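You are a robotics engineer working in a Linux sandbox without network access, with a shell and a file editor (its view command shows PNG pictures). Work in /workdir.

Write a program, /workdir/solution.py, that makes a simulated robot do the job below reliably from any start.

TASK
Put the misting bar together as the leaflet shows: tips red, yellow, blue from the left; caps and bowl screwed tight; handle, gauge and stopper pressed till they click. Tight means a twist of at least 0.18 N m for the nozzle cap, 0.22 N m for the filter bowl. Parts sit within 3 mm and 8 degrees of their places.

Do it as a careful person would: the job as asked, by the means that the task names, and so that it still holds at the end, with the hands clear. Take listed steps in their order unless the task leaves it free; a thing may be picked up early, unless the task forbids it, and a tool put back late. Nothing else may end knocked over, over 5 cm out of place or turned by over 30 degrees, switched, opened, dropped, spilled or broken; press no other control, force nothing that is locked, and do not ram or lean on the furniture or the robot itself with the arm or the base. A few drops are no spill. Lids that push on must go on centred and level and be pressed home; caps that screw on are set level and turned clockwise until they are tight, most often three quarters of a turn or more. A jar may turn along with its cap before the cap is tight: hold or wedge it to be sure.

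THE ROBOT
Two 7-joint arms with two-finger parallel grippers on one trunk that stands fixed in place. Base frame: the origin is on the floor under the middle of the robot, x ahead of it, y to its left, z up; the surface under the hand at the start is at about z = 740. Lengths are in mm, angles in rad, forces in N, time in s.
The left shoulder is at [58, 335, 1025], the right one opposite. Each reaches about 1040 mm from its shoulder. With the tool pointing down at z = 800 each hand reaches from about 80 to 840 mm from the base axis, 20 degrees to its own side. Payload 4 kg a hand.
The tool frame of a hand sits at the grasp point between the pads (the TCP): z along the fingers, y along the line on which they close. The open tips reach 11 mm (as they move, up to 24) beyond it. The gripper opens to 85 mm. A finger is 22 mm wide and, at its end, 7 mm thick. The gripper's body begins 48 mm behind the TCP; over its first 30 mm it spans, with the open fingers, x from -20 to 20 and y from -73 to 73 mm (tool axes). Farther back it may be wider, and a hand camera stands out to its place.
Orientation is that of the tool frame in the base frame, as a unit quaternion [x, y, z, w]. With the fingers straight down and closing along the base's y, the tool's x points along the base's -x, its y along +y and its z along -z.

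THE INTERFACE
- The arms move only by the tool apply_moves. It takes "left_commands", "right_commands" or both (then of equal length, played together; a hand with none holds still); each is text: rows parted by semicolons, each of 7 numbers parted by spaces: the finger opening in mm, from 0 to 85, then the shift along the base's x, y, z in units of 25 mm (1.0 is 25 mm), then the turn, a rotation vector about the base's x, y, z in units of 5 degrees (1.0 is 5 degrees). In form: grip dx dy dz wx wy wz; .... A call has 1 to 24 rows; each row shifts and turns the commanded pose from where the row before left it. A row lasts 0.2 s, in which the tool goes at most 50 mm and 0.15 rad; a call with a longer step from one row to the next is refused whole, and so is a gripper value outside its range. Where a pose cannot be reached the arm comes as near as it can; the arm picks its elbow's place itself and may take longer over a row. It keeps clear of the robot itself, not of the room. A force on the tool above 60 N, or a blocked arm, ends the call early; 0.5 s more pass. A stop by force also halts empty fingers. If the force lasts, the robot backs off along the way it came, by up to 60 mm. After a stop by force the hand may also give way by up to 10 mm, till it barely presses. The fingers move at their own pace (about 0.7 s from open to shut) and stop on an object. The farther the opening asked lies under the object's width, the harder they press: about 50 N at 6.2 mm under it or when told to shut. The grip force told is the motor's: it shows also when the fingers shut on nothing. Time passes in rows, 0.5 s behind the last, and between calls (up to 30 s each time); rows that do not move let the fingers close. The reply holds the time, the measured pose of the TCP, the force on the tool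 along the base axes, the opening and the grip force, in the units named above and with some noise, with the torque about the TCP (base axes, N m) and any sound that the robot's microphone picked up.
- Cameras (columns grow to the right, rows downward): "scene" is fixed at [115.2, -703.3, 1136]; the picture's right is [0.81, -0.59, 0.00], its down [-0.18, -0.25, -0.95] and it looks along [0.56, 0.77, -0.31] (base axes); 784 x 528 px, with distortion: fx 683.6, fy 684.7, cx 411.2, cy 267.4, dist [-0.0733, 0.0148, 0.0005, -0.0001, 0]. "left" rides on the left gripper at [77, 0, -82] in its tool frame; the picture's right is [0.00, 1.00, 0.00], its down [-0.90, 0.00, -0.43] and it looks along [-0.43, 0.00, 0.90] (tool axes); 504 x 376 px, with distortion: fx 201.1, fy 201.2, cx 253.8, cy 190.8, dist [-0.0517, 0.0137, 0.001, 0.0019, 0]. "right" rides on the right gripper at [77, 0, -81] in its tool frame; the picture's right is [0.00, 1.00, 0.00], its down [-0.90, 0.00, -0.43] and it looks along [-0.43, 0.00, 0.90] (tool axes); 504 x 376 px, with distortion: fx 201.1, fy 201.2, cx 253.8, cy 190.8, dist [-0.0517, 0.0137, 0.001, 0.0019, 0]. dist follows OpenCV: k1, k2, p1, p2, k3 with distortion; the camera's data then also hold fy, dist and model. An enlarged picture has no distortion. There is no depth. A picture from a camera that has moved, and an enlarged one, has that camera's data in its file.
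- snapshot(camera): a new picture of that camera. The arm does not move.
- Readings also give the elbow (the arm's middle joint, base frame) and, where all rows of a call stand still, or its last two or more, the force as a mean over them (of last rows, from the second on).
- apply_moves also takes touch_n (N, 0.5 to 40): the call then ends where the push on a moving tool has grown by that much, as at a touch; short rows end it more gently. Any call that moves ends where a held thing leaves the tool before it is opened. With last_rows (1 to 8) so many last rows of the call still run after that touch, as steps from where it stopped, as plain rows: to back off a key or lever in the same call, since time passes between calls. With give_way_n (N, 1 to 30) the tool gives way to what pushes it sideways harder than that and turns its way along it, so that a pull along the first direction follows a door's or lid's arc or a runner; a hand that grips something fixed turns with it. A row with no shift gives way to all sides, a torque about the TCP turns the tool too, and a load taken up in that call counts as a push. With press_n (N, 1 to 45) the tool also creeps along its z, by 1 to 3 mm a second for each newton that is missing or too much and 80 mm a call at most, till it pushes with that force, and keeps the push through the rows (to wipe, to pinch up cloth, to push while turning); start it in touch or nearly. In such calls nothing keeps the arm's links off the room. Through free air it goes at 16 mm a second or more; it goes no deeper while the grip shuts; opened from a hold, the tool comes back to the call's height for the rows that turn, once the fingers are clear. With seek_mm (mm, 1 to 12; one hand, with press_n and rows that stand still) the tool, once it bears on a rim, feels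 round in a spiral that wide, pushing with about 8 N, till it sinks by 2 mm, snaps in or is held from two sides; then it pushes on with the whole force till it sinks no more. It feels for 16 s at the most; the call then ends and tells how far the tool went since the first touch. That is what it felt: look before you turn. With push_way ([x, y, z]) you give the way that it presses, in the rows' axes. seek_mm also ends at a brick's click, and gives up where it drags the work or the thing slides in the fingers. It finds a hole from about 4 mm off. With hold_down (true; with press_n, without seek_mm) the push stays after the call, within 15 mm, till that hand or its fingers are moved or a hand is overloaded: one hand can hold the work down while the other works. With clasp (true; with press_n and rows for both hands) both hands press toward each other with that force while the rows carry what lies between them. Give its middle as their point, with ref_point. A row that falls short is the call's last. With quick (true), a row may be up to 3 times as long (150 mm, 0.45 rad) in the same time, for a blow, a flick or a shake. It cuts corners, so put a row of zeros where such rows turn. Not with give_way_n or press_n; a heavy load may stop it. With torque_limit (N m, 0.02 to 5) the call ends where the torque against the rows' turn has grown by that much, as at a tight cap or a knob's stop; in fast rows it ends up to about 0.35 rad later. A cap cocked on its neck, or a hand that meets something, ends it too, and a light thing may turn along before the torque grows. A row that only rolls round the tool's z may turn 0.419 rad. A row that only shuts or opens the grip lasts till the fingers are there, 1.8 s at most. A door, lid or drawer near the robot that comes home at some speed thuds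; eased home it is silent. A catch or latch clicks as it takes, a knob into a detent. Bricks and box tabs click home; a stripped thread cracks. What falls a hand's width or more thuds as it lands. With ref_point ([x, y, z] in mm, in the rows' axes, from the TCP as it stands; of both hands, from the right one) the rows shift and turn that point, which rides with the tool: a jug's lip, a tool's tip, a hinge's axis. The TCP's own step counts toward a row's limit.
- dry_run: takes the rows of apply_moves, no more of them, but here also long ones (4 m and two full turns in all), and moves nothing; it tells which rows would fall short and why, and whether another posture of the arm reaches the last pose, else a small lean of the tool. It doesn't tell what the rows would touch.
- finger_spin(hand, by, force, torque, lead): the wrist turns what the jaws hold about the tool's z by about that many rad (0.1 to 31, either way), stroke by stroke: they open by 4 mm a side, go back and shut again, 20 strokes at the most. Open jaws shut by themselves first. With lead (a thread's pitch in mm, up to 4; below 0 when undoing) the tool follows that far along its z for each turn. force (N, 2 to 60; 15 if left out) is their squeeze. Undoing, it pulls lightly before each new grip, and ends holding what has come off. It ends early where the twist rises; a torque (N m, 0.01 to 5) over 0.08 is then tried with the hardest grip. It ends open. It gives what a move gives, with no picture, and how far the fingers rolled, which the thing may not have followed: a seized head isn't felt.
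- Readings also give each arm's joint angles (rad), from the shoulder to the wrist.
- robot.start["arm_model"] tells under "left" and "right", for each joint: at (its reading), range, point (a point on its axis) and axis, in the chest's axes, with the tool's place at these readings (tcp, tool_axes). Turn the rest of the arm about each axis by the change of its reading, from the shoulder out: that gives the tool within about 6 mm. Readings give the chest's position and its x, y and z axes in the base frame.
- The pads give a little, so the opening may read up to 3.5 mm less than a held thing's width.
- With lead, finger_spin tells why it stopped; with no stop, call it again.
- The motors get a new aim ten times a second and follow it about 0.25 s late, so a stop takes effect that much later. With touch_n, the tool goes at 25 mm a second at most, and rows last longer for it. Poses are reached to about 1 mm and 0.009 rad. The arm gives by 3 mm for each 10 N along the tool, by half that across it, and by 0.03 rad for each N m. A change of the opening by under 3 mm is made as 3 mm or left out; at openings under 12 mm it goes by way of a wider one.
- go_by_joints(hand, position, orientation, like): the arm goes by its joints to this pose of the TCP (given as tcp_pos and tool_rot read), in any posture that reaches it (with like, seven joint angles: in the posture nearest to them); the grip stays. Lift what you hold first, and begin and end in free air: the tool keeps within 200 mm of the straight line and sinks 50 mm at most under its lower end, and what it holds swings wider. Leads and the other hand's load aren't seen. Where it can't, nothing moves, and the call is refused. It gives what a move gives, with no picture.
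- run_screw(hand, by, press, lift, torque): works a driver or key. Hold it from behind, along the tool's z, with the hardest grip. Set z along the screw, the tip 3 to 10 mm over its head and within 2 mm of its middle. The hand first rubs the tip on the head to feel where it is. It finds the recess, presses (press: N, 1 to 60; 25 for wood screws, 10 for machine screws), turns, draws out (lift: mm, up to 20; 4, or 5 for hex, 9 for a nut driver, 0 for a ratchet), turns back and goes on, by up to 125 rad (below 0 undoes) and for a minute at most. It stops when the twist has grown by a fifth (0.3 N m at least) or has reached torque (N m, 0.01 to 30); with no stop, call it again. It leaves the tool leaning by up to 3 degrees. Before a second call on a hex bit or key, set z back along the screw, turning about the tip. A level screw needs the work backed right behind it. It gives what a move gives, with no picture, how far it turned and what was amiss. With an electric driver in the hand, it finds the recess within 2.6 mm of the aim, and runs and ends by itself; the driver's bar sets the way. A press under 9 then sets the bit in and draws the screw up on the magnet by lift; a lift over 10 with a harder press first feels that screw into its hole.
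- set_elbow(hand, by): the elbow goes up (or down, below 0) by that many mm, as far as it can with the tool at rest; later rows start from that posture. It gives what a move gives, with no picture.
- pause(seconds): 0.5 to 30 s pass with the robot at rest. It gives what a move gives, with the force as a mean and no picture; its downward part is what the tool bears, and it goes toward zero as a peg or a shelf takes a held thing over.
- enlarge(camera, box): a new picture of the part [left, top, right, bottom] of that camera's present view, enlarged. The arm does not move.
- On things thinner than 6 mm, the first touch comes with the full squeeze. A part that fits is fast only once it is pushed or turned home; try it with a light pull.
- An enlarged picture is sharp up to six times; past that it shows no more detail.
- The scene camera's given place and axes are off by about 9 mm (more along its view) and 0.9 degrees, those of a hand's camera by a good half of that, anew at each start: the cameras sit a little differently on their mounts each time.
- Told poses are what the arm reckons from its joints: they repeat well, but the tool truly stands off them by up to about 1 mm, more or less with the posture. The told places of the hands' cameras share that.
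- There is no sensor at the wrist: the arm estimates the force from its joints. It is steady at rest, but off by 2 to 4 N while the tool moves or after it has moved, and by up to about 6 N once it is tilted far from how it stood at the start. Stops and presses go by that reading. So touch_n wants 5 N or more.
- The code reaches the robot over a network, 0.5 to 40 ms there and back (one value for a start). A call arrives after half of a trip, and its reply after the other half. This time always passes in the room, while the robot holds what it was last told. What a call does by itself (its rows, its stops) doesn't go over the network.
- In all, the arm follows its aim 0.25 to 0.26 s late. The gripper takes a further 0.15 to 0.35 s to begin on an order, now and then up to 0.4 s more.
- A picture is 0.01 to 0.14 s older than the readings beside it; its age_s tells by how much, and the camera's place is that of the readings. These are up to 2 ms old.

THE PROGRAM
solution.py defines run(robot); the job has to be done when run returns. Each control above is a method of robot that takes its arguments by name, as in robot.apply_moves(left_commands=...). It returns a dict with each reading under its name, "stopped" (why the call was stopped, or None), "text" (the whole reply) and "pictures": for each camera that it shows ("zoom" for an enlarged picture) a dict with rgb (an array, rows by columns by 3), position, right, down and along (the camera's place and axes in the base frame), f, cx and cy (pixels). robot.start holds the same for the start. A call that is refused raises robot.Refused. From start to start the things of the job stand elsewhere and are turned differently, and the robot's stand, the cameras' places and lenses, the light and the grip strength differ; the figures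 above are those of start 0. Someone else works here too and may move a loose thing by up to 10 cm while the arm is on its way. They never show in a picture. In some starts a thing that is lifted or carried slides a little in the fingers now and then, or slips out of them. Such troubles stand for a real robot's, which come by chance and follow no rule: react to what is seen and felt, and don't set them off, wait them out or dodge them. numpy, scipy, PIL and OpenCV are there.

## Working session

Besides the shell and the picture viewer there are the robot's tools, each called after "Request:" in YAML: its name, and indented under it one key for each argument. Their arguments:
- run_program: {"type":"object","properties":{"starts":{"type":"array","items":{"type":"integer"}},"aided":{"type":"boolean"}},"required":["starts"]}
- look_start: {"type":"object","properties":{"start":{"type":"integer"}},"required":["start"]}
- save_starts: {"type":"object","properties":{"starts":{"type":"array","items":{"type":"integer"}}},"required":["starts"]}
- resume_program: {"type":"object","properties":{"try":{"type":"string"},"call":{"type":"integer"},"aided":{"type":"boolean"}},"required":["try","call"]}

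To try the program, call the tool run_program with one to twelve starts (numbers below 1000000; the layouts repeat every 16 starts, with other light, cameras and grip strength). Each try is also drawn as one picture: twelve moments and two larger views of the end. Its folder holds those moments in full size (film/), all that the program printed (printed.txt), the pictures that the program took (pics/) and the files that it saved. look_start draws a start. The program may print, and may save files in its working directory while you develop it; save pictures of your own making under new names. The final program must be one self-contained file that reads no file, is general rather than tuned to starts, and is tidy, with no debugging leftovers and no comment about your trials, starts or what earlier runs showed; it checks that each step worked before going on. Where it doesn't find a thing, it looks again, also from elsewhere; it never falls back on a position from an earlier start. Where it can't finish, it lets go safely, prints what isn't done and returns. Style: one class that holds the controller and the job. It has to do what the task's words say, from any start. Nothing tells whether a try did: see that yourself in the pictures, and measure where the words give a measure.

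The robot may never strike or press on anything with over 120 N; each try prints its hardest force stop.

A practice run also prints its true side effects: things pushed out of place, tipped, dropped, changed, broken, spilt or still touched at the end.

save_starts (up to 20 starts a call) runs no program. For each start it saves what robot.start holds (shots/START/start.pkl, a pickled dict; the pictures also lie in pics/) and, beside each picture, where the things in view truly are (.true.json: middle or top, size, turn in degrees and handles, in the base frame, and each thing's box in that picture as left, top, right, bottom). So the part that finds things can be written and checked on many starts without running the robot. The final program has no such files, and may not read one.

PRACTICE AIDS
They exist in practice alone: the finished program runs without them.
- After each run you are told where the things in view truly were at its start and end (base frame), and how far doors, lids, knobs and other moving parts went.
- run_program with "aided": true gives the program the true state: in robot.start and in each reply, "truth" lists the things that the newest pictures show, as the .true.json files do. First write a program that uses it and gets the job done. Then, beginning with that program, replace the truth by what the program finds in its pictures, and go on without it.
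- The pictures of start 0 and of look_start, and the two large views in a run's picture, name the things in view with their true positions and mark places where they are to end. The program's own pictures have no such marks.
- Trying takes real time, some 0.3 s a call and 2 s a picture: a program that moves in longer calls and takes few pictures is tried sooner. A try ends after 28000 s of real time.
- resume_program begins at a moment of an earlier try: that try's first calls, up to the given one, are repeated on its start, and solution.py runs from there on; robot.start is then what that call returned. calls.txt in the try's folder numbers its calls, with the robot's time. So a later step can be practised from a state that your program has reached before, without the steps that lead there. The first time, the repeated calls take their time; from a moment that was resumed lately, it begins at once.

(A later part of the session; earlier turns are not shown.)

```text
truly, at the end (base frame, mm): nozzle strainer middle [543.0, -130.0, 754.0], turned -3.0 degrees; nozzle strainer middle [856.0, -126.0, 754.0], turned 141.0 degrees; nozzle strainer middle [383.0, -138.0, 754.0], turned -40.0 degrees; red spray tip middle [645.0, -151.0, 752.0], turned -160.0 degrees; yellow spray tip middle [615.0, 6.0, 764.0], turned -42.0 degrees; blue spray tip middle [611.0, -242.0, 752.0], turned -110.0 degrees; sealing ring middle [707.0, 384.0, 776.0], turned -95.0 degrees; filter cartridge middle [582.0, 281.0, 837.0], turned 106.0 degrees; nozzle cap middle [434.0, -225.0, 752.0], turned 179.0 degrees; nozzle cap middle [667.0, -343.0, 752.0], turned -79.0 degrees; nozzle cap middle [485.0, 52.0, 752.0], turned -56.0 degrees; filter bowl middle [582.0, 281.0, 838.0], turned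 -150.0 degrees; valve handle middle [786.0, 223.0, 749.0], turned -148.0 degrees; pressure gauge middle [493.0, 350.0, 761.0], turned -75.0 degrees; drain stopper middle [495.0, 272.0, 747.0], turned -161.0 degrees; gauge holder middle [703.0, 316.0, 758.0], turned -93.0 degrees
, 0.5] T [0.1, -0.05, 0.65] open 46.9 36.7 | stop: None | ["left joints allow a turn about the tool's z of: [2.793, -4.887]"] real 3.6
pic 30 left  (376, 504, 3) f 703.4 real 0.7
    truth {'name': 'filter bowl', 'centre': [582.0, 281.0, 838.0], 'yaw': -150.0, 'tilt': 0, 'foot_top_z': [800.0, 876.0]}
    hard t 165.4 pos [582.9, 278.9, 868.5] F [1.5, 0.2, 1.1] T [0.02, -0.11, 0.31] open 46.2 34.6 | stop: None | ["left joints allow a turn about the tool's z of: [2.618, -5.061]"] real 4.0
pic 31 left  (376, 504, 3) f 704.1 real 0.8
    truth {'name': 'filter bowl', 'centre': [582.0, 281.0, 838.0], 'yaw': -150.0, 'tilt': 0, 'foot_top_z': [800.0, 876.0]}
    hard t 166.6 pos [582.2, 280.5, 868.4] F [-0.6, 2.6, 2.2] T [0.03, -0.1, 1.21] open 45.9 33.9 | stop: None | ["left joints allow a turn about the tool's z of: [2.618, -5.061]"] real 3.5
pic 32 left  (376, 504, 3) f 703.4 real 0.8
    truth {'name': 'filter bowl', 'centre': [582.0, 281.0, 838.0], 'yaw': -150.0, 'tilt': 0, 'foot_top_z': [800.0, 876.0]}
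    hard t 167.8 pos [582.4, 278.4, 868.4] F [2.5, -1.7, 1.6] T [0.24, -0.06, 0.85] open 46.9 36.5 | stop: None | ["left joints allow a turn about the tool's z of: [2.443, -5.236]"] real 3.5
pic 33 left  (376, 504, 3) f 708.1 real 0.7
    truth {'name': 'filter bowl', 'centre': [582.0, 281.0, 838.0], 'yaw': -150.0, 'tilt': 0, 'foot_top_z': [800.0, 876.0]}
    hard t 169.0 pos [582.4, 280.4, 868.3] F [0.5, 2.6, 2.2] T [0.07, -0.01, 0.83] open 46.9 36.7 | stop: None | ["left joints allow a turn about the tool's z of: [2.443, -5.411]"] real 3.5
pic 34 left  (376, 504, 3) f 703.4 real 0.8
    truth {'name': 'filter bowl', 'centre': [582.0, 281.0, 838.0], 'yaw': -150.0, 'tilt': 0, 'foot_top_z': [800.0, 876.0]}
    hard t 170.2 pos [582.4, 278.3, 868.6] F [-1.5, -2.1, 0.6] T [0.04, -0.13, 0.52] open 46.2 35.0 | stop: None | ["left joints allow a turn about the tool's z of: [2.269, -5.411]"] real 3.6
pic 35 left  (376, 504, 3) f 710.9 real 0.8
    truth {'name': 'filter bowl', 'centre': [582.0, 281.0, 838.0], 'yaw': -150.0, 'tilt': 0, 'foot_top_z': [800.0, 876.0]}
    open t 171.4 pos [582.5, 278.8, 868.0] F [-0.3, -1.7, 0.3] T [0.21, -0.12, -0.02] open 62.6 0.0 | stop: None | ["left joints allow a turn about the tool's z of: [2.269, -5.411]"] real 2.9
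    up t 172.5 pos [581.9, 279.0, 928.1] F [-1.3, -0.3, -0.1] T [0.1, -0.2, -0.06] open 62.6 0.2 | stop: None | ["left joints allow a turn about the tool's z of: [2.269, -5.411]"] real 2.1
end Sun Jan  3 12:33:35 2027

start 64: the program ran to its end; ended at 175 s after 123 calls; force stops 0; side effects: none; picture: runs/008_start64/film.png
truly, at the start (base frame, mm): nozzle strainer middle [543.0, -130.0, 754.0], turned -3.0 degrees; nozzle strainer middle [856.0, -126.0, 754.0], turned 141.0 degrees; nozzle strainer middle [383.0, -138.0, 754.0], turned -40.0 degrees; red spray tip middle [645.0, -151.0, 752.0], turned -160.0 degrees; yellow spray tip middle [615.0, 6.0, 764.0], turned -42.0 degrees; blue spray tip middle [611.0, -242.0, 752.0], turned -110.0 degrees; sealing ring middle [706.0, 384.0, 776.0], turned -93.0 degrees; filter cartridge middle [441.0, 227.0, 769.0], turned 106.0 degrees; nozzle cap middle [434.0, -225.0, 752.0], turned 179.0 degrees; nozzle cap middle [667.0, -343.0, 752.0], turned -79.0 degrees; nozzle cap middle [485.0, 52.0, 752.0], turned -56.0 degrees; filter bowl middle [499.0, 581.0, 764.0], turned 80.0 degrees; valve handle middle [786.0, 223.0, 749.0], turned -148.0 degrees; pressure gauge middle [493.0, 350.0, 761.0], turned -75.0 degrees; drain stopper middle [495.0, 272.0, 747.0], turned -161.0 degrees; green spray tip middle [699.0, -103.0, 770.0], turned -88.0 degrees
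truly, at the end (base frame, mm): nozzle strainer middle [543.0, -130.0, 754.0], turned -3.0 degrees; nozzle strainer middle [856.0, -126.0, 754.0], turned 141.0 degrees; nozzle strainer middle [383.0, -138.0, 754.0], turned -40.0 degrees; red spray tip middle [645.0, -151.0, 752.0], turned -160.0 degrees; yellow spray tip middle [615.0, 6.0, 764.0], turned -42.0 degrees; blue spray tip middle [611.0, -242.0, 752.0], turned -110.0 degrees; sealing ring middle [704.0, 384.0, 775.0], turned -93.0 degrees; filter cartridge middle [582.0, 280.0, 837.0], turned 106.0 degrees; nozzle cap middle [434.0, -225.0, 752.0], turned 179.0 degrees; nozzle cap middle [667.0, -343.0, 752.0], turned -79.0 degrees; nozzle cap middle [485.0, 52.0, 752.0], turned -56.0 degrees; filter bowl middle [582.0, 281.0, 838.0], turned -160.0 degrees; valve handle middle [786.0, 223.0, 749.0], turned -148.0 degrees; pressure gauge middle [493.0, 350.0, 761.0], turned -75.0 degrees; drain stopper middle [495.0, 272.0, 747.0], turned -161.0 degrees; gauge holder middle [703.0, 315.0, 758.0], turned -93.0 degrees
0.3] T [-0.14, 0.04, 1.15] open 46.4 47.1 | stop: None | ["left joints allow a turn about the tool's z of: [2.793, -4.887]"] real 3.7
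pic 30 left  (376, 504, 3) f 693.2 real 0.7
    truth {'name': 'filter bowl', 'centre': [582.0, 281.0, 838.0], 'yaw': -160.0, 'tilt': 0, 'foot_top_z': [800.0, 876.0]}
    hard t 168.1 pos [581.8, 281.9, 866.8] F [-0.3, 3.3, 1.4] T [-0.15, 0.06, 0.85] open 46.8 46.4 | stop: None | ["left joints allow a turn about the tool's z of: [2.618, -5.061]"] real 3.4
pic 31 left  (376, 504, 3) f 688.7 real 0.7
    truth {'name': 'filter bowl', 'centre': [582.0, 281.0, 838.0], 'yaw': -160.0, 'tilt': 0, 'foot_top_z': [800.0, 876.0]}
    hard t 169.3 pos [582.6, 279.8, 866.8] F [0.0, -1.3, 0.5] T [-0.08, -0.13, 0.54] open 46.8 46.9 | stop: None | ["left joints allow a turn about the tool's z of: [2.618, -5.061]"] real 3.9
pic 32 left  (376, 504, 3) f 696.9 real 0.9
    truth {'name': 'filter bowl', 'centre': [582.0, 281.0, 838.0], 'yaw': -160.0, 'tilt': 0, 'foot_top_z': [800.0, 876.0]}
    hard t 170.5 pos [581.9, 281.4, 866.7] F [0.0, 1.0, 1.6] T [-0.02, -0.18, 0.52] open 46.0 45.0 | stop: None | ["left joints allow a turn about the tool's z of: [2.443, -5.236]"] real 3.9
pic 33 left  (376, 504, 3) f 693.2 real 0.7
    truth {'name': 'filter bowl', 'centre': [582.0, 281.0, 838.0], 'yaw': -160.0, 'tilt': 0, 'foot_top_z': [800.0, 876.0]}
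    hard t 171.7 pos [582.1, 279.7, 866.4] F [-1.8, 0.0, 3.7] T [-0.08, -0.2, 1.35] open 46.4 46.7 | stop: None | ["left joints allow a turn about the tool's z of: [2.443, -5.411]"] real 3.9
pic 34 left  (376, 504, 3) f 693.2 real 0.8
    truth {'name': 'filter bowl', 'centre': [582.0, 281.0, 838.0], 'yaw': -160.0, 'tilt': 0, 'foot_top_z': [800.0, 876.0]}
    hard t 172.9 pos [582.0, 281.4, 866.5] F [-2.8, 1.9, 2.0] T [-0.13, -0.2, 1.03] open 46.8 46.8 | stop: None | ["left joints allow a turn about the tool's z of: [2.269, -5.411]"] real 3.7
pic 35 left  (376, 504, 3) f 693.2 real 0.7
    truth {'name': 'filter bowl', 'centre': [582.0, 281.0, 838.0], 'yaw': -160.0, 'tilt': 0, 'foot_top_z': [800.0, 876.0]}
    open t 174.2 pos [582.2, 280.9, 866.4] F [-0.3, 0.2, 1.2] T [-0.09, -0.06, 0.18] open 62.8 0.1 | stop: None | ["left joints allow a turn about the tool's z of: [2.269, -5.411]"] real 3.0
    up t 175.4 pos [582.4, 281.5, 926.5] F [0.0, 1.2, 1.1] T [-0.17, -0.01, 0.12] open 62.8 0.0 | stop: None | ["left joints allow a turn about the tool's z of: [2.269, -5.411]"] real 2.3
end Sun Jan  3 12:33:53 2027

start 80: the program ran to its end; ended at 98 s after 77 calls; force stops 0; side effects: none; picture: runs/008_start80/film.png
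truly, at the start (base frame, mm): nozzle strainer middle [543.0, -130.0, 754.0], turned -3.0 degrees; nozzle strainer middle [856.0, -126.0, 754.0], turned 141.0 degrees; nozzle strainer middle [383.0, -138.0, 754.0], turned -40.0 degrees; red spray tip middle [645.0, -151.0, 752.0], turned -160.0 degrees; yellow spray tip middle [615.0, 6.0, 764.0], turned -42.0 degrees; blue spray tip middle [611.0, -242.0, 752.0], turned -110.0 degrees; sealing ring middle [706.0, 384.0, 776.0], turned -93.0 degrees; filter cartridge middle [441.0, 227.0, 769.0], turned 106.0 degrees; nozzle cap middle [434.0, -225.0, 752.0], turned 179.0 degrees; nozzle cap middle [667.0, -343.0, 752.0], turned -79.0 degrees; nozzle cap middle [485.0, 52.0, 752.0], turned -56.0 degrees; filter bowl middle [499.0, 581.0, 764.0], turned 80.0 degrees; valve handle middle [786.0, 223.0, 749.0], turned -148.0 degrees; pressure gauge middle [493.0, 350.0, 761.0], turned -75.0 degrees; drain stopper middle [495.0, 272.0, 747.0], turned -161.0 degrees; gauge holder middle [703.0, 316.0, 758.0], turned -93.0 degrees
truly, at the end (base frame, mm): nozzle strainer middle [543.0, -130.0, 754.0], turned -3.0 degrees; nozzle strainer middle [856.0, -126.0, 754.0], turned 141.0 degrees; red spray tip middle [645.0, -151.0, 752.0], turned -160.0 degrees; yellow spray tip middle [615.0, 6.0, 764.0], turned -42.0 degrees; blue spray tip middle [611.0, -242.0, 752.0], turned -110.0 degrees; sealing ring middle [706.0, 384.0, 776.0], turned -93.0 degrees; filter cartridge middle [441.0, 227.0, 769.0], turned 106.0 degrees; nozzle cap middle [434.0, -225.0, 752.0], turned 179.0 degrees; nozzle cap middle [667.0, -343.0, 752.0], turned -79.0 degrees; nozzle cap middle [485.0, 52.0, 752.0], turned -56.0 degrees; filter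 bowl middle [499.0, 581.0, 764.0], turned 80.0 degrees; valve handle middle [786.0, 223.0, 749.0], turned -148.0 degrees; drain stopper middle [469.0, 403.0, 748.0], turned 104.0 degrees; green spray tip middle [699.0, -103.0, 770.0], turned -88.0 degrees; nozzle holder middle [725.0, -130.0, 752.0], turned -88.0 degrees; gauge holder middle [703.0, 316.0, 758.0], turned -93.0 degrees
.1] T [0.24, 0.18, 0.07] open 0.0 37.9 | stop: stopped in row 15 (right hand): the force on the tool changed by as much as was asked; the commanded pose now lies on the row's line, as far along as the tool got | ["right joints allow a turn about the tool's z of: [6.283, -0.873]", "stopped in row 15 (right hand): the force on the tool changed by as much as was asked; the commanded pose now lies on the row's line, as far along as the tool got"] real 7.9
    press 15 t 89.2 pos [594.5, -147.4, 828.5] F [-3.3, -3.0, 15.8] T [0.18, 0.31, 0.1] open 0.0 38.0 | stop: None | ["right joints allow a turn about the tool's z of: [6.283, -0.873]"] real 3.7
pic 16 right  (376, 504, 3) f 629.0 real 1.4
    truth {'name': 'drain stopper', 'centre': [469.0, 403.0, 748.0], 'yaw': 104.0, 'tilt': 90, 'foot_top_z': [738.0, 757.0]}
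    press 22 t 90.9 pos [594.5, -147.4, 828.5] F [-5.3, -4.2, 22.4] T [0.16, 0.37, 0.1] open 0.0 37.7 | stop: None | ["right joints allow a turn about the tool's z of: [6.283, -0.873]"] real 4.7
pic 17 right  (376, 504, 3) f 628.7 real 0.9
    truth {'name': 'drain stopper', 'centre': [469.0, 403.0, 748.0], 'yaw': 104.0, 'tilt': 90, 'foot_top_z': [738.0, 757.0]}
    press 30 t 92.5 pos [594.5, -147.4, 828.5] F [-7.7, -5.5, 30.6] T [0.13, 0.47, 0.08] open 0.0 38.0 | stop: None | ["right joints allow a turn about the tool's z of: [6.283, -0.873]"] real 4.8
pic 18 right  (376, 504, 3) f 628.7 real 0.7
    truth {'name': 'drain stopper', 'centre': [469.0, 403.0, 748.0], 'yaw': 104.0, 'tilt': 90, 'foot_top_z': [738.0, 757.0]}
    press 38 t 94.2 pos [594.4, -147.4, 828.5] F [-10.2, -6.9, 38.9] T [0.1, 0.54, 0.1] open 0.0 37.7 | stop: None | ["right joints allow a turn about the tool's z of: [6.283, -0.873]"] real 4.1
pic 19 right  (376, 504, 3) f 628.7 real 0.9
    truth {'name': 'drain stopper', 'centre': [469.0, 403.0, 748.0], 'yaw': 104.0, 'tilt': 90, 'foot_top_z': [738.0, 757.0]}
    press 45 t 95.8 pos [594.4, -147.3, 828.5] F [-12.1, -7.9, 45.4] T [0.06, 0.62, 0.06] open 0.0 37.6 | stop: None | ["right joints allow a turn about the tool's z of: [6.283, -0.873]"] real 4.8
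pic 20 right  (376, 504, 3) f 628.7 real 1.2
    truth {'name': 'drain stopper', 'centre': [469.0, 403.0, 748.0], 'yaw': 104.0, 'tilt': 90, 'foot_top_z': [738.0, 757.0]}
     t 98.2 pos [594.4, -146.2, 881.5] F [1.1, -0.5, -0.4] T [0.1, 0.15, -0.05] open 30.0 0.0 | stop: None | ["right joints allow a turn about the tool's z of: [6.283, -0.873]"] real 5.0
end Sun Jan  3 12:29:13 2027

start 96: the program ran to its end; ended at 106 s after 78 calls; force stops 0; side effects: none; picture: runs/008_start96/film.png
truly, at the start (base frame, mm): nozzle strainer middle [543.0, -130.0, 754.0], turned -3.0 degrees; nozzle strainer middle [856.0, -126.0, 754.0], turned 141.0 degrees; nozzle strainer middle [383.0, -138.0, 754.0], turned -40.0 degrees; red spray tip middle [645.0, -151.0, 752.0], turned -160.0 degrees; yellow spray tip middle [615.0, 6.0, 764.0], turned -42.0 degrees; blue spray tip middle [611.0, -242.0, 752.0], turned -110.0 degrees; sealing ring middle [706.0, 384.0, 776.0], turned -93.0 degrees; filter cartridge middle [441.0, 227.0, 769.0], turned 106.0 degrees; nozzle cap middle [434.0, -225.0, 752.0], turned 179.0 degrees; nozzle cap middle [667.0, -343.0, 752.0], turned -79.0 degrees; nozzle cap middle [485.0, 52.0, 752.0], turned -56.0 degrees; filter bowl middle [499.0, 581.0, 764.0], turned 80.0 degrees; valve handle middle [786.0, 223.0, 749.0], turned -148.0 degrees; pressure gauge middle [493.0, 350.0, 761.0], turned -75.0 degrees; drain stopper middle [495.0, 272.0, 747.0], turned -161.0 degrees; gauge holder middle [703.0, 316.0, 758.0], turned -93.0 degrees
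truly, at the end (base frame, mm): nozzle strainer middle [543.0, -130.0, 754.0], turned -3.0 degrees; nozzle strainer middle [856.0, -126.0, 754.0], turned 141.0 degrees; nozzle strainer middle [383.0, -138.0, 754.0], turned -40.0 degrees; red spray tip middle [645.0, -151.0, 752.0], turned -160.0 degrees; yellow spray tip middle [615.0, 6.0, 764.0], turned -42.0 degrees; blue spray tip middle [611.0, -242.0, 752.0], turned -110.0 degrees; sealing ring middle [706.0, 384.0, 776.0], turned -93.0 degrees; filter cartridge middle [441.0, 227.0, 769.0], turned 106.0 degrees; nozzle cap middle [434.0, -225.0, 752.0], turned 179.0 degrees; nozzle cap middle [667.0, -343.0, 752.0], turned -79.0 degrees; nozzle cap middle [485.0, 52.0, 752.0], turned -56.0 degrees; filter bowl middle [499.0, 581.0, 764.0], turned 80.0 degrees; valve handle middle [786.0, 223.0, 749.0], turned -148.0 degrees; pressure gauge middle [543.0, 138.0, 760.0], turned -129.0 degrees; drain stopper middle [469.0, 397.0, 748.0], turned -76.0 degrees; green spray tip middle [699.0, -103.0, 770.0], turned -88.0 degrees
-0.08, 0.05] open 0.0 26.6 | stop: stopped in row 16 (right hand): the force on the tool changed by as much as was asked; the commanded pose now lies on the row's line, as far along as the tool got | ["right joints allow a turn about the tool's z of: [6.283, -0.873]", "stopped in row 16 (right hand): the force on the tool changed by as much as was asked; the commanded pose now lies on the row's line, as far along as the tool got"] real 8.3
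    press 15 t 97.4 pos [594.1, -147.1, 827.5] F [-3.7, -1.8, 15.8] T [-0.15, 0.06, 0.06] open 0.0 26.2 | stop: None | ["right joints allow a turn about the tool's z of: [6.283, -0.873]"] real 5.1
pic 16 right  (376, 504, 3) f 623.6 real 0.9
    truth {'name': 'drain stopper', 'centre': [469.0, 397.0, 748.0], 'yaw': -76.0, 'tilt': 90, 'foot_top_z': [738.0, 757.0]}
    press 22 t 99.1 pos [594.1, -147.1, 827.5] F [-5.6, -2.9, 22.5] T [-0.17, 0.12, 0.06] open 0.0 27.0 | stop: None | ["right joints allow a turn about the tool's z of: [6.283, -0.873]"] real 4.0
pic 17 right  (376, 504, 3) f 623.6 real 0.9
    truth {'name': 'drain stopper', 'centre': [469.0, 397.0, 748.0], 'yaw': -76.0, 'tilt': 90, 'foot_top_z': [738.0, 757.0]}
    press 30 t 100.7 pos [594.1, -147.0, 827.5] F [-8.0, -4.3, 30.8] T [-0.18, 0.2, 0.05] open 0.0 26.5 | stop: None | ["right joints allow a turn about the tool's z of: [6.283, -1.047]"] real 4.5
pic 18 right  (376, 504, 3) f 623.6 real 1.0
    truth {'name': 'drain stopper', 'centre': [469.0, 397.0, 748.0], 'yaw': -76.0, 'tilt': 90, 'foot_top_z': [738.0, 757.0]}
    press 38 t 102.4 pos [594.1, -147.0, 827.5] F [-10.2, -5.4, 39.0] T [-0.24, 0.29, 0.03] open 0.0 26.5 | stop: None | ["right joints allow a turn about the tool's z of: [6.283, -1.047]"] real 4.7
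pic 19 right  (376, 504, 3) f 623.6 real 1.4
    truth {'name': 'drain stopper', 'centre': [469.0, 397.0, 748.0], 'yaw': -76.0, 'tilt': 90, 'foot_top_z': [738.0, 757.0]}
    press 45 t 104.1 pos [594.1, -147.0, 827.5] F [-12.2, -6.4, 45.7] T [-0.28, 0.35, 0.05] open 0.0 26.3 | stop: None | ["right joints allow a turn about the tool's z of: [6.283, -1.047]"] real 4.4
pic 20 right  (376, 504, 3) f 623.6 real 0.8
    truth {'name': 'drain stopper', 'centre': [469.0, 397.0, 748.0], 'yaw': -76.0, 'tilt': 90, 'foot_top_z': [738.0, 757.0]}
     t 106.4 pos [594.6, -146.2, 879.6] F [0.0, -1.8, -0.2] T [0.19, -0.2, 0.06] open 30.1 0.1 | stop: None | ["right joints allow a turn about the tool's z of: [6.283, -0.873]"] real 4.8
end Sun Jan  3 12:29:33 2027

start 128: the program ran to its end; ended at 43 s after 34 calls; force stops 0; side effects: none; picture: runs/008_start128/film.png
truly, at the start (base frame, mm): nozzle strainer middle [543.0, -130.0, 754.0], turned -3.0 degrees; nozzle strainer middle [856.0, -126.0, 754.0], turned 141.0 degrees; nozzle strainer middle [383.0, -138.0, 754.0], turned -40.0 degrees; red spray tip middle [645.0, -151.0, 752.0], turned -160.0 degrees; yellow spray tip middle [615.0, 6.0, 764.0], turned -42.0 degrees; blue spray tip middle [611.0, -242.0, 752.0], turned -110.0 degrees; sealing ring middle [706.0, 384.0, 776.0], turned -93.0 degrees; filter cartridge middle [441.0, 227.0, 769.0], turned 106.0 degrees; nozzle cap middle [434.0, -225.0, 752.0], turned 179.0 degrees; nozzle cap middle [667.0, -343.0, 752.0], turned -79.0 degrees; nozzle cap middle [485.0, 52.0, 752.0], turned -56.0 degrees; filter bowl middle [499.0, 581.0, 764.0], turned 80.0 degrees; valve handle middle [786.0, 223.0, 749.0], turned -148.0 degrees; pressure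 gauge middle [493.0, 350.0, 761.0], turned -75.0 degrees; drain stopper middle [495.0, 272.0, 747.0], turned -161.0 degrees; green spray tip middle [699.0, -103.0, 770.0], turned -88.0 degrees
truly, at the end (base frame, mm): nozzle strainer middle [543.0, -130.0, 754.0], turned -3.0 degrees; nozzle strainer middle [856.0, -126.0, 754.0], turned 141.0 degrees; nozzle strainer middle [383.0, -138.0, 754.0], turned -40.0 degrees; red spray tip middle [645.0, -151.0, 752.0], turned -160.0 degrees; yellow spray tip middle [615.0, 6.0, 764.0], turned -42.0 degrees; blue spray tip middle [611.0, -242.0, 752.0], turned -110.0 degrees; sealing ring middle [706.0, 384.0, 776.0], turned -93.0 degrees; filter cartridge middle [441.0, 227.0, 769.0], turned 106.0 degrees; nozzle cap middle [434.0, -225.0, 752.0], turned 179.0 degrees; nozzle cap middle [667.0, -343.0, 752.0], turned -79.0 degrees; nozzle cap middle [485.0, 52.0, 752.0], turned -56.0 degrees; valve handle middle [584.0, 206.0, 804.0], turned -88.0 degrees; pressure gauge middle [493.0, 350.0, 761.0], turned -75.0 degrees; drain stopper middle [495.0, 272.0, 747.0], turned -161.0 degrees; gauge holder middle [703.0, 316.0, 758.0], turned -93.0 degrees; green spray tip middle [699.0, -103.0, 770.0], turned -88.0 degrees
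 [794.0, 813.0]}
    press 34 t 29.5 pos [584.1, 205.8, 823.5] F [-15.2, 2.1, 34.4] T [0.3, -0.23, -0.02] open 15.8 43.9 | stop: None | ["left joints allow a turn about the tool's z of: [4.014, -3.491]"] real 7.5
pic 7 left  (376, 504, 3) f 625.1 real 1.1
    truth {'name': 'valve handle', 'centre': [584.0, 206.0, 804.0], 'yaw': -88.0, 'tilt': 0, 'foot_top_z': [794.0, 813.0]}
    open t 31.7 pos [584.1, 205.8, 823.5] F [-1.2, -0.1, 2.3] T [0.06, -0.52, -0.06] open 30.2 0.1 | stop: None | ["left joints allow a turn about the tool's z of: [4.014, -3.491]"] real 8.5
    up t 32.8 pos [584.9, 206.0, 866.3] F [-1.8, -0.1, 0.2] T [-0.18, -0.34, -0.02] open 30.2 0.1 | stop: None | ["left joints allow a turn about the tool's z of: [4.014, -3.491]"] real 2.6
pic 8 left  (376, 504, 3) f 690.3 real 0.9
    truth {'name': 'valve handle', 'centre': [584.0, 206.0, 804.0], 'yaw': -88.0, 'tilt': 0, 'foot_top_z': [794.0, 813.0]}
move left [584.8 205.9 860. ] err [ 0.  -0.1 -0.5] [ 0.33 -0.16 -0.02] F [-0.8, -1.2, -0.4] stopped None t 35.9 real 7.7 []
    down t 38.2 pos [584.5, 205.6, 832.7] F [-1.2, -0.4, 2.2] T [0.08, -0.31, -0.01] open 0.0 31.7 | stop: stopped in row 9 (left hand): the force on the tool changed by as much as was asked; the commanded pose now lies on the row's line, as far along as the tool got | ["left joints allow a turn about the tool's z of: [2.443, -5.061]", "stopped in row 9 (left hand): the force on the tool changed by as much as was asked; the commanded pose now lies on the row's line, as far along as the tool got"] real 7.3
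    press 35 t 39.7 pos [584.4, 205.7, 832.5] F [-12.7, 2.9, 35.4] T [0.15, -0.01, -0.02] open 0.0 34.4 | stop: None | ["left joints allow a turn about the tool's z of: [2.443, -5.061]"] real 6.3
pic 9 left  (376, 504, 3) f 673.5 real 1.1
    truth {'name': 'valve handle', 'centre': [584.0, 206.0, 804.0], 'yaw': -88.0, 'tilt': 0, 'foot_top_z': [794.0, 813.0]}
    press 45 t 41.4 pos [584.4, 205.7, 832.4] F [-16.3, 3.9, 45.4] T [0.18, 0.07, -0.02] open 0.0 33.5 | stop: None | ["left joints allow a turn about the tool's z of: [2.443, -5.061]"] real 6.2
pic 10 left  (376, 504, 3) f 671.0 real 1.1
    truth {'name': 'valve handle', 'centre': [585.0, 206.0, 804.0], 'yaw': -88.0, 'tilt': 0, 'foot_top_z': [794.0, 813.0]}
     t 43.0 pos [584.9, 205.6, 886.5] F [-1.4, 0.7, -0.1] T [0.02, -0.42, 0.08] open 29.9 0.1 | stop: None | ["left joints allow a turn about the tool's z of: [2.443, -5.061]"] real 4.1
end Sun Jan  3 12:26:32 2027

start 144: the program ran to its end; ended at 55 s after 51 calls; force stops 0; side effects: none; picture: runs/008_start144/film.png
truly, at the start (base frame, mm): nozzle strainer middle [543.0, -130.0, 754.0], turned -3.0 degrees; nozzle strainer middle [856.0, -126.0, 754.0], turned 141.0 degrees; nozzle strainer middle [383.0, -138.0, 754.0], turned -40.0 degrees; red spray tip middle [645.0, -151.0, 752.0], turned -160.0 degrees; yellow spray tip middle [615.0, 6.0, 764.0], turned -42.0 degrees; blue spray tip middle [611.0, -242.0, 752.0], turned -110.0 degrees; sealing ring middle [706.0, 384.0, 776.0], turned -93.0 degrees; filter cartridge middle [441.0, 227.0, 769.0], turned 106.0 degrees; nozzle cap middle [434.0, -225.0, 752.0], turned 179.0 degrees; nozzle cap middle [667.0, -343.0, 752.0], turned -79.0 degrees; nozzle cap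 middle [485.0, 52.0, 752.0], turned -56.0 degrees; filter bowl middle [499.0, 581.0, 764.0], turned 80.0 degrees; valve handle middle [786.0, 223.0, 749.0], turned -148.0 degrees; pressure gauge middle [493.0, 350.0, 761.0], turned -75.0 degrees; drain stopper middle [495.0, 272.0, 747.0], turned -161.0 degrees; green spray tip middle [699.0, -103.0, 770.0], turned -88.0 degrees
truly, at the end (base frame, mm): nozzle strainer middle [543.0, -130.0, 754.0], turned -3.0 degrees; nozzle strainer middle [856.0, -126.0, 754.0], turned 141.0 degrees; nozzle strainer middle [383.0, -138.0, 754.0], turned -40.0 degrees; red spray tip middle [645.0, -151.0, 752.0], turned -160.0 degrees; blue spray tip middle [611.0, -242.0, 752.0], turned -110.0 degrees; sealing ring middle [582.0, 279.0, 848.0], turned -160.0 degrees; filter cartridge middle [441.0, 227.0, 769.0], turned 106.0 degrees; nozzle cap middle [434.0, -225.0, 752.0], turned 179.0 degrees; nozzle cap middle [667.0, -343.0, 752.0], turned -79.0 degrees; nozzle cap middle [485.0, 52.0, 752.0], turned -56.0 degrees; filter bowl middle [499.0, 581.0, 764.0], turned 80.0 degrees; valve handle middle [740.0, 137.0, 749.0], turned -148.0 degrees; pressure gauge middle [493.0, 350.0, 761.0], turned -75.0 degrees; drain stopper middle [495.0, 272.0, 747.0], turned -161.0 degrees; gauge holder middle [703.0, 315.0, 758.0], turned -93.0 degrees; green spray tip middle [699.0, -103.0, 770.0], turned -88.0 degrees
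: [740.0, 759.0]}
    press 34 t 41.7 pos [584.3, 206.2, 827.8] F [-12.6, 3.5, 33.7] T [0.18, 0.15, 0.03] open 0.0 28.6 | stop: None | ["left joints allow a turn about the tool's z of: [4.014, -3.491]"] real 5.7
pic 12 left  (376, 504, 3) f 646.6 real 1.9
    truth {'name': 'valve handle', 'centre': [740.0, 137.0, 749.0], 'yaw': -148.0, 'tilt': 0, 'foot_top_z': [740.0, 759.0]}
    open t 43.7 pos [584.7, 206.3, 826.9] F [-0.6, -0.4, -0.9] T [0.04, 0.1, 0.15] open 29.9 0.0 | stop: None | ["left joints allow a turn about the tool's z of: [4.014, -3.491]"] real 4.8
    up t 44.8 pos [584.4, 206.2, 867.8] F [-0.5, -0.4, -1.6] T [0.21, 0.02, -0.04] open 29.9 0.0 | stop: None | ["left joints allow a turn about the tool's z of: [4.014, -3.491]"] real 2.2
pic 13 left  (376, 504, 3) f 695.2 real 0.9
    truth {'name': 'valve handle', 'centre': [740.0, 137.0, 749.0], 'yaw': -148.0, 'tilt': 0, 'foot_top_z': [740.0, 759.0]}
move left [584.8 205.9 860. ] err [ 0.5  0.3 -1.7] [ 0.33 -0.32 -0.18] F [-0.7, -1.2, 0.2] stopped None t 47.9 real 6.7 []
    down t 50.5 pos [584.5, 205.5, 827.6] F [-1.4, -0.2, -0.3] T [0.11, -0.07, 0.04] open 0.0 33.6 | stop: stopped in row 10 (left hand): the force on the tool changed by as much as was asked; the commanded pose now lies on the row's line, as far along as the tool got | ["left joints allow a turn about the tool's z of: [2.443, -5.061]", "stopped in row 10 (left hand): the force on the tool changed by as much as was asked; the commanded pose now lies on the row's line, as far along as the tool got"] real 6.9
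    press 35 t 52.0 pos [584.4, 205.5, 827.5] F [-12.5, 3.7, 34.7] T [0.18, 0.21, 0.03] open 0.0 32.4 | stop: None | ["left joints allow a turn about the tool's z of: [2.443, -5.061]"] real 4.3
pic 14 left  (376, 504, 3) f 645.9 real 0.9
    truth {'name': 'valve handle', 'centre': [740.0, 137.0, 749.0], 'yaw': -148.0, 'tilt': 0, 'foot_top_z': [740.0, 759.0]}
    press 45 t 53.7 pos [584.4, 205.5, 827.5] F [-16.0, 4.7, 44.9] T [0.23, 0.28, 0.03] open 0.0 32.5 | stop: None | ["left joints allow a turn about the tool's z of: [2.443, -5.061]"] real 4.8
pic 15 left  (376, 504, 3) f 645.9 real 1.6
    truth {'name': 'valve handle', 'centre': [740.0, 137.0, 749.0], 'yaw': -148.0, 'tilt': 0, 'foot_top_z': [740.0, 759.0]}
     t 55.3 pos [584.6, 205.9, 880.2] F [0.5, -0.3, -1.6] T [0.2, 0.24, -0.01] open 29.9 0.0 | stop: None | ["left joints allow a turn about the tool's z of: [2.443, -5.061]"] real 3.4
end Sun Jan  3 12:27:21 2027

start 113: the program ran to its end; ended at 12 s after 45 calls; force stops 0; side effects: none; picture: runs/008_start113/film.png
truly, at the start (base frame, mm): nozzle strainer middle [731.0, -88.0, 754.0], turned 29.0 degrees; nozzle strainer middle [827.0, 187.0, 754.0], turned 110.0 degrees; nozzle strainer middle [828.0, -26.0, 754.0], turned 21.0 degrees; red spray tip middle [659.0, -288.0, 748.0], turned 106.0 degrees; yellow spray tip middle [753.0, -136.0, 752.0], turned 116.0 degrees; blue spray tip middle [798.0, -373.0, 752.0], turned -105.0 degrees; sealing ring middle [722.0, 216.0, 776.0], turned -72.0 degrees; filter cartridge middle [500.0, 196.0, 769.0], turned -177.0 degrees; nozzle cap middle [536.0, -403.0, 752.0], turned -51.0 degrees; nozzle cap middle [624.0, -338.0, 752.0], turned 11.0 degrees; nozzle cap middle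 [879.0, 4.0, 752.0], turned 9.0 degrees; filter bowl middle [764.0, 351.0, 764.0], turned 25.0 degrees; valve handle middle [543.0, -72.0, 749.0], turned -132.0 degrees; pressure gauge middle [486.0, 454.0, 761.0], turned -167.0 degrees; drain stopper middle [936.0, -91.0, 747.0], turned 58.0 degrees; gauge holder middle [744.0, 151.0, 758.0], turned -72.0 degrees
truly, at the end (base frame, mm): nozzle strainer middle [731.0, -88.0, 754.0], turned 29.0 degrees; nozzle strainer middle [827.0, 187.0, 754.0], turned 110.0 degrees; nozzle strainer middle [828.0, -26.0, 754.0], turned 21.0 degrees; red spray tip middle [659.0, -288.0, 748.0], turned 106.0 degrees; yellow spray tip middle [753.0, -136.0, 752.0], turned 116.0 degrees; blue spray tip middle [798.0, -373.0, 752.0], turned -105.0 degrees; sealing ring middle [722.0, 216.0, 776.0], turned -72.0 degrees; filter cartridge middle [500.0, 196.0, 769.0], turned -177.0 degrees; nozzle cap middle [536.0, -403.0, 752.0], turned -51.0 degrees; nozzle cap middle [624.0, -338.0, 752.0], turned 11.0 degrees; nozzle cap middle [879.0, 4.0, 752.0], turned 9.0 degrees; filter bowl middle [764.0, 351.0, 764.0], turned 25.0 degrees; valve handle middle [543.0, -72.0, 749.0], turned -132.0 degrees; pressure gauge middle [486.0, 454.0, 761.0], turned -167.0 degrees; drain stopper middle [936.0, -91.0, 747.0], turned 58.0 degrees; green spray tip middle [809.0, -199.0, 770.0], turned -77.0 degrees
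50.1  400.3 1080.5] [ 449.4 -400.  1079.6] [-0.853, 0.321, -0.923, 1.496, 0.253, 1.449, 3.067] [-1.037, 0.527, -1.4, 1.492, 0.518, 1.553, 2.793]
pic 0 left wide (376, 504, 3) f 201.1 real 1.1
pic 1 left tile (376, 504, 3) f 471.4 real 1.6
pic 2 left tile (376, 504, 3) f 477.1 real 1.3
pic 3 left tile (376, 504, 3) f 477.7 real 1.4
pic 4 left tile (376, 504, 3) f 471.0 real 1.7
pic 5 left tile (376, 504, 3) f 495.7 real 1.5
pic 6 left tile (376, 504, 3) f 480.6 real 1.1
pic 7 right wide (376, 504, 3) f 201.1 real 1.4
pic 8 right tile (376, 504, 3) f 471.4 real 1.1
pic 9 right tile (376, 504, 3) f 477.1 real 1.5
pic 10 right tile (376, 504, 3) f 477.7 real 1.4
pic 11 right tile (376, 504, 3) f 471.0 real 1.8
pic 12 right tile (376, 504, 3) f 495.7 real 1.7
pic 13 right tile (376, 504, 3) f 480.6 real 1.5
[ 499.2  129.3 1079.7] [ 500.7 -130.  1080.5] [-0.042, 0.545, -0.866, 1.199, 0.407, 1.573, 2.393] [-0.133, 0.641, -1.134, 1.187, 0.574, 1.642, 2.278]
pic 14 left wide (376, 504, 3) f 201.1 real 2.1
pic 15 left tile (376, 504, 3) f 471.4 real 1.3
pic 16 left tile (376, 504, 3) f 477.1 real 1.3
pic 17 left tile (376, 504, 3) f 477.7 real 1.3
pic 18 left tile (376, 504, 3) f 471.0 real 1.5
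pic 19 left tile (376, 504, 3) f 495.7 real 1.4
pic 20 left tile (376, 504, 3) f 480.6 real 1.5
pic 21 right wide (376, 504, 3) f 201.1 real 2.4
pic 22 right tile (376, 504, 3) f 471.4 real 1.5
pic 23 right tile (376, 504, 3) f 477.1 real 1.3
pic 24 right tile (376, 504, 3) f 477.7 real 1.4
pic 25 right tile (376, 504, 3) f 471.0 real 1.1
pic 26 right tile (376, 504, 3) f 495.7 real 1.5
pic 27 right tile (376, 504, 3) f 480.6 real 1.4
[ 700.6  281.3 1059.4] [ 699.8 -280.4 1059.6] [-0.23, 0.744, -0.784, 0.929, 0.593, 1.391, 2.763] [-0.309, 0.817, -1.065, 0.937, 0.813, 1.457, 2.663]
pic 28 left wide (376, 504, 3) f 201.1 real 1.4
pic 29 left tile (376, 504, 3) f 471.4 real 1.4
pic 30 left tile (376, 504, 3) f 477.1 real 1.4
pic 31 left tile (376, 504, 3) f 477.7 real 1.2
pic 32 left tile (376, 504, 3) f 471.0 real 1.1
pic 33 left tile (376, 504, 3) f 495.7 real 1.1
pic 34 left tile (376, 504, 3) f 480.6 real 1.3
pic 35 right wide (376, 504, 3) f 201.1 real 1.4
pic 36 right tile (376, 504, 3) f 471.4 real 2.1
pic 37 right tile (376, 504, 3) f 477.1 real 1.3
pic 38 right tile (376, 504, 3) f 477.7 real 1.7
pic 39 right tile (376, 504, 3) f 471.0 real 1.2
pic 40 right tile (376, 504, 3) f 495.7 real 1.5
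pic 41 right tile (376, 504, 3) f 480.6 real 1.4
end Sun Jan  3 12:25:35 2027

start 114: the program ran to its end; ended at 13 s after 45 calls; force stops 0; side effects: none; picture: runs/008_start114/film.png
truly, at the start (base frame, mm): nozzle strainer middle [440.0, -307.0, 754.0], turned -132.0 degrees; nozzle strainer middle [457.0, -539.0, 754.0], turned -168.0 degrees; nozzle strainer middle [772.0, -212.0, 754.0], turned 126.0 degrees; red spray tip middle [760.0, -424.0, 748.0], turned 82.0 degrees; yellow spray tip middle [765.0, -341.0, 752.0], turned -142.0 degrees; blue spray tip middle [665.0, -525.0, 752.0], turned 88.0 degrees; sealing ring middle [754.0, 4.0, 776.0], turned -91.0 degrees; filter cartridge middle [493.0, 52.0, 769.0], turned 114.0 degrees; nozzle cap middle [468.0, -199.0, 752.0], turned -59.0 degrees; nozzle cap middle [537.0, -427.0, 752.0], turned 3.0 degrees; nozzle cap middle [735.0, -506.0, 752.0], turned -162.0 degrees; filter bowl middle [541.0, 242.0, 764.0], turned 55.0 degrees; valve handle middle [648.0, -186.0, 749.0], turned 172.0 degrees; pressure gauge middle [662.0, -91.0, 761.0], turned 170.0 degrees; drain stopper middle [701.0, -238.0, 747.0], turned 136.0 degrees; green spray tip middle [632.0, -348.0, 770.0], turned -99.0 degrees
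truly, at the end (base frame, mm): nozzle strainer middle [440.0, -307.0, 754.0], turned -132.0 degrees; nozzle strainer middle [457.0, -539.0, 754.0], turned -168.0 degrees; nozzle strainer middle [772.0, -212.0, 754.0], turned 126.0 degrees; red spray tip middle [760.0, -424.0, 748.0], turned 82.0 degrees; yellow spray tip middle [765.0, -341.0, 752.0], turned -142.0 degrees; blue spray tip middle [665.0, -525.0, 752.0], turned 88.0 degrees; sealing ring middle [754.0, 4.0, 776.0], turned -91.0 degrees; nozzle cap middle [468.0, -199.0, 752.0], turned -59.0 degrees; nozzle cap middle [537.0, -427.0, 752.0], turned 3.0 degrees; nozzle cap middle [735.0, -506.0, 752.0], turned -162.0 degrees; filter bowl middle [541.0, 242.0, 764.0], turned 55.0 degrees; valve handle middle [648.0, -186.0, 749.0], turned 172.0 degrees; pressure gauge middle [662.0, -91.0, 761.0], turned 170.0 degrees; drain stopper middle [701.0, -238.0, 747.0], turned 136.0 degrees; green spray tip middle [632.0, -348.0, 770.0], turned -99.0 degrees; nozzle holder middle [653.0, -379.0, 752.0], turned -99.0 degrees
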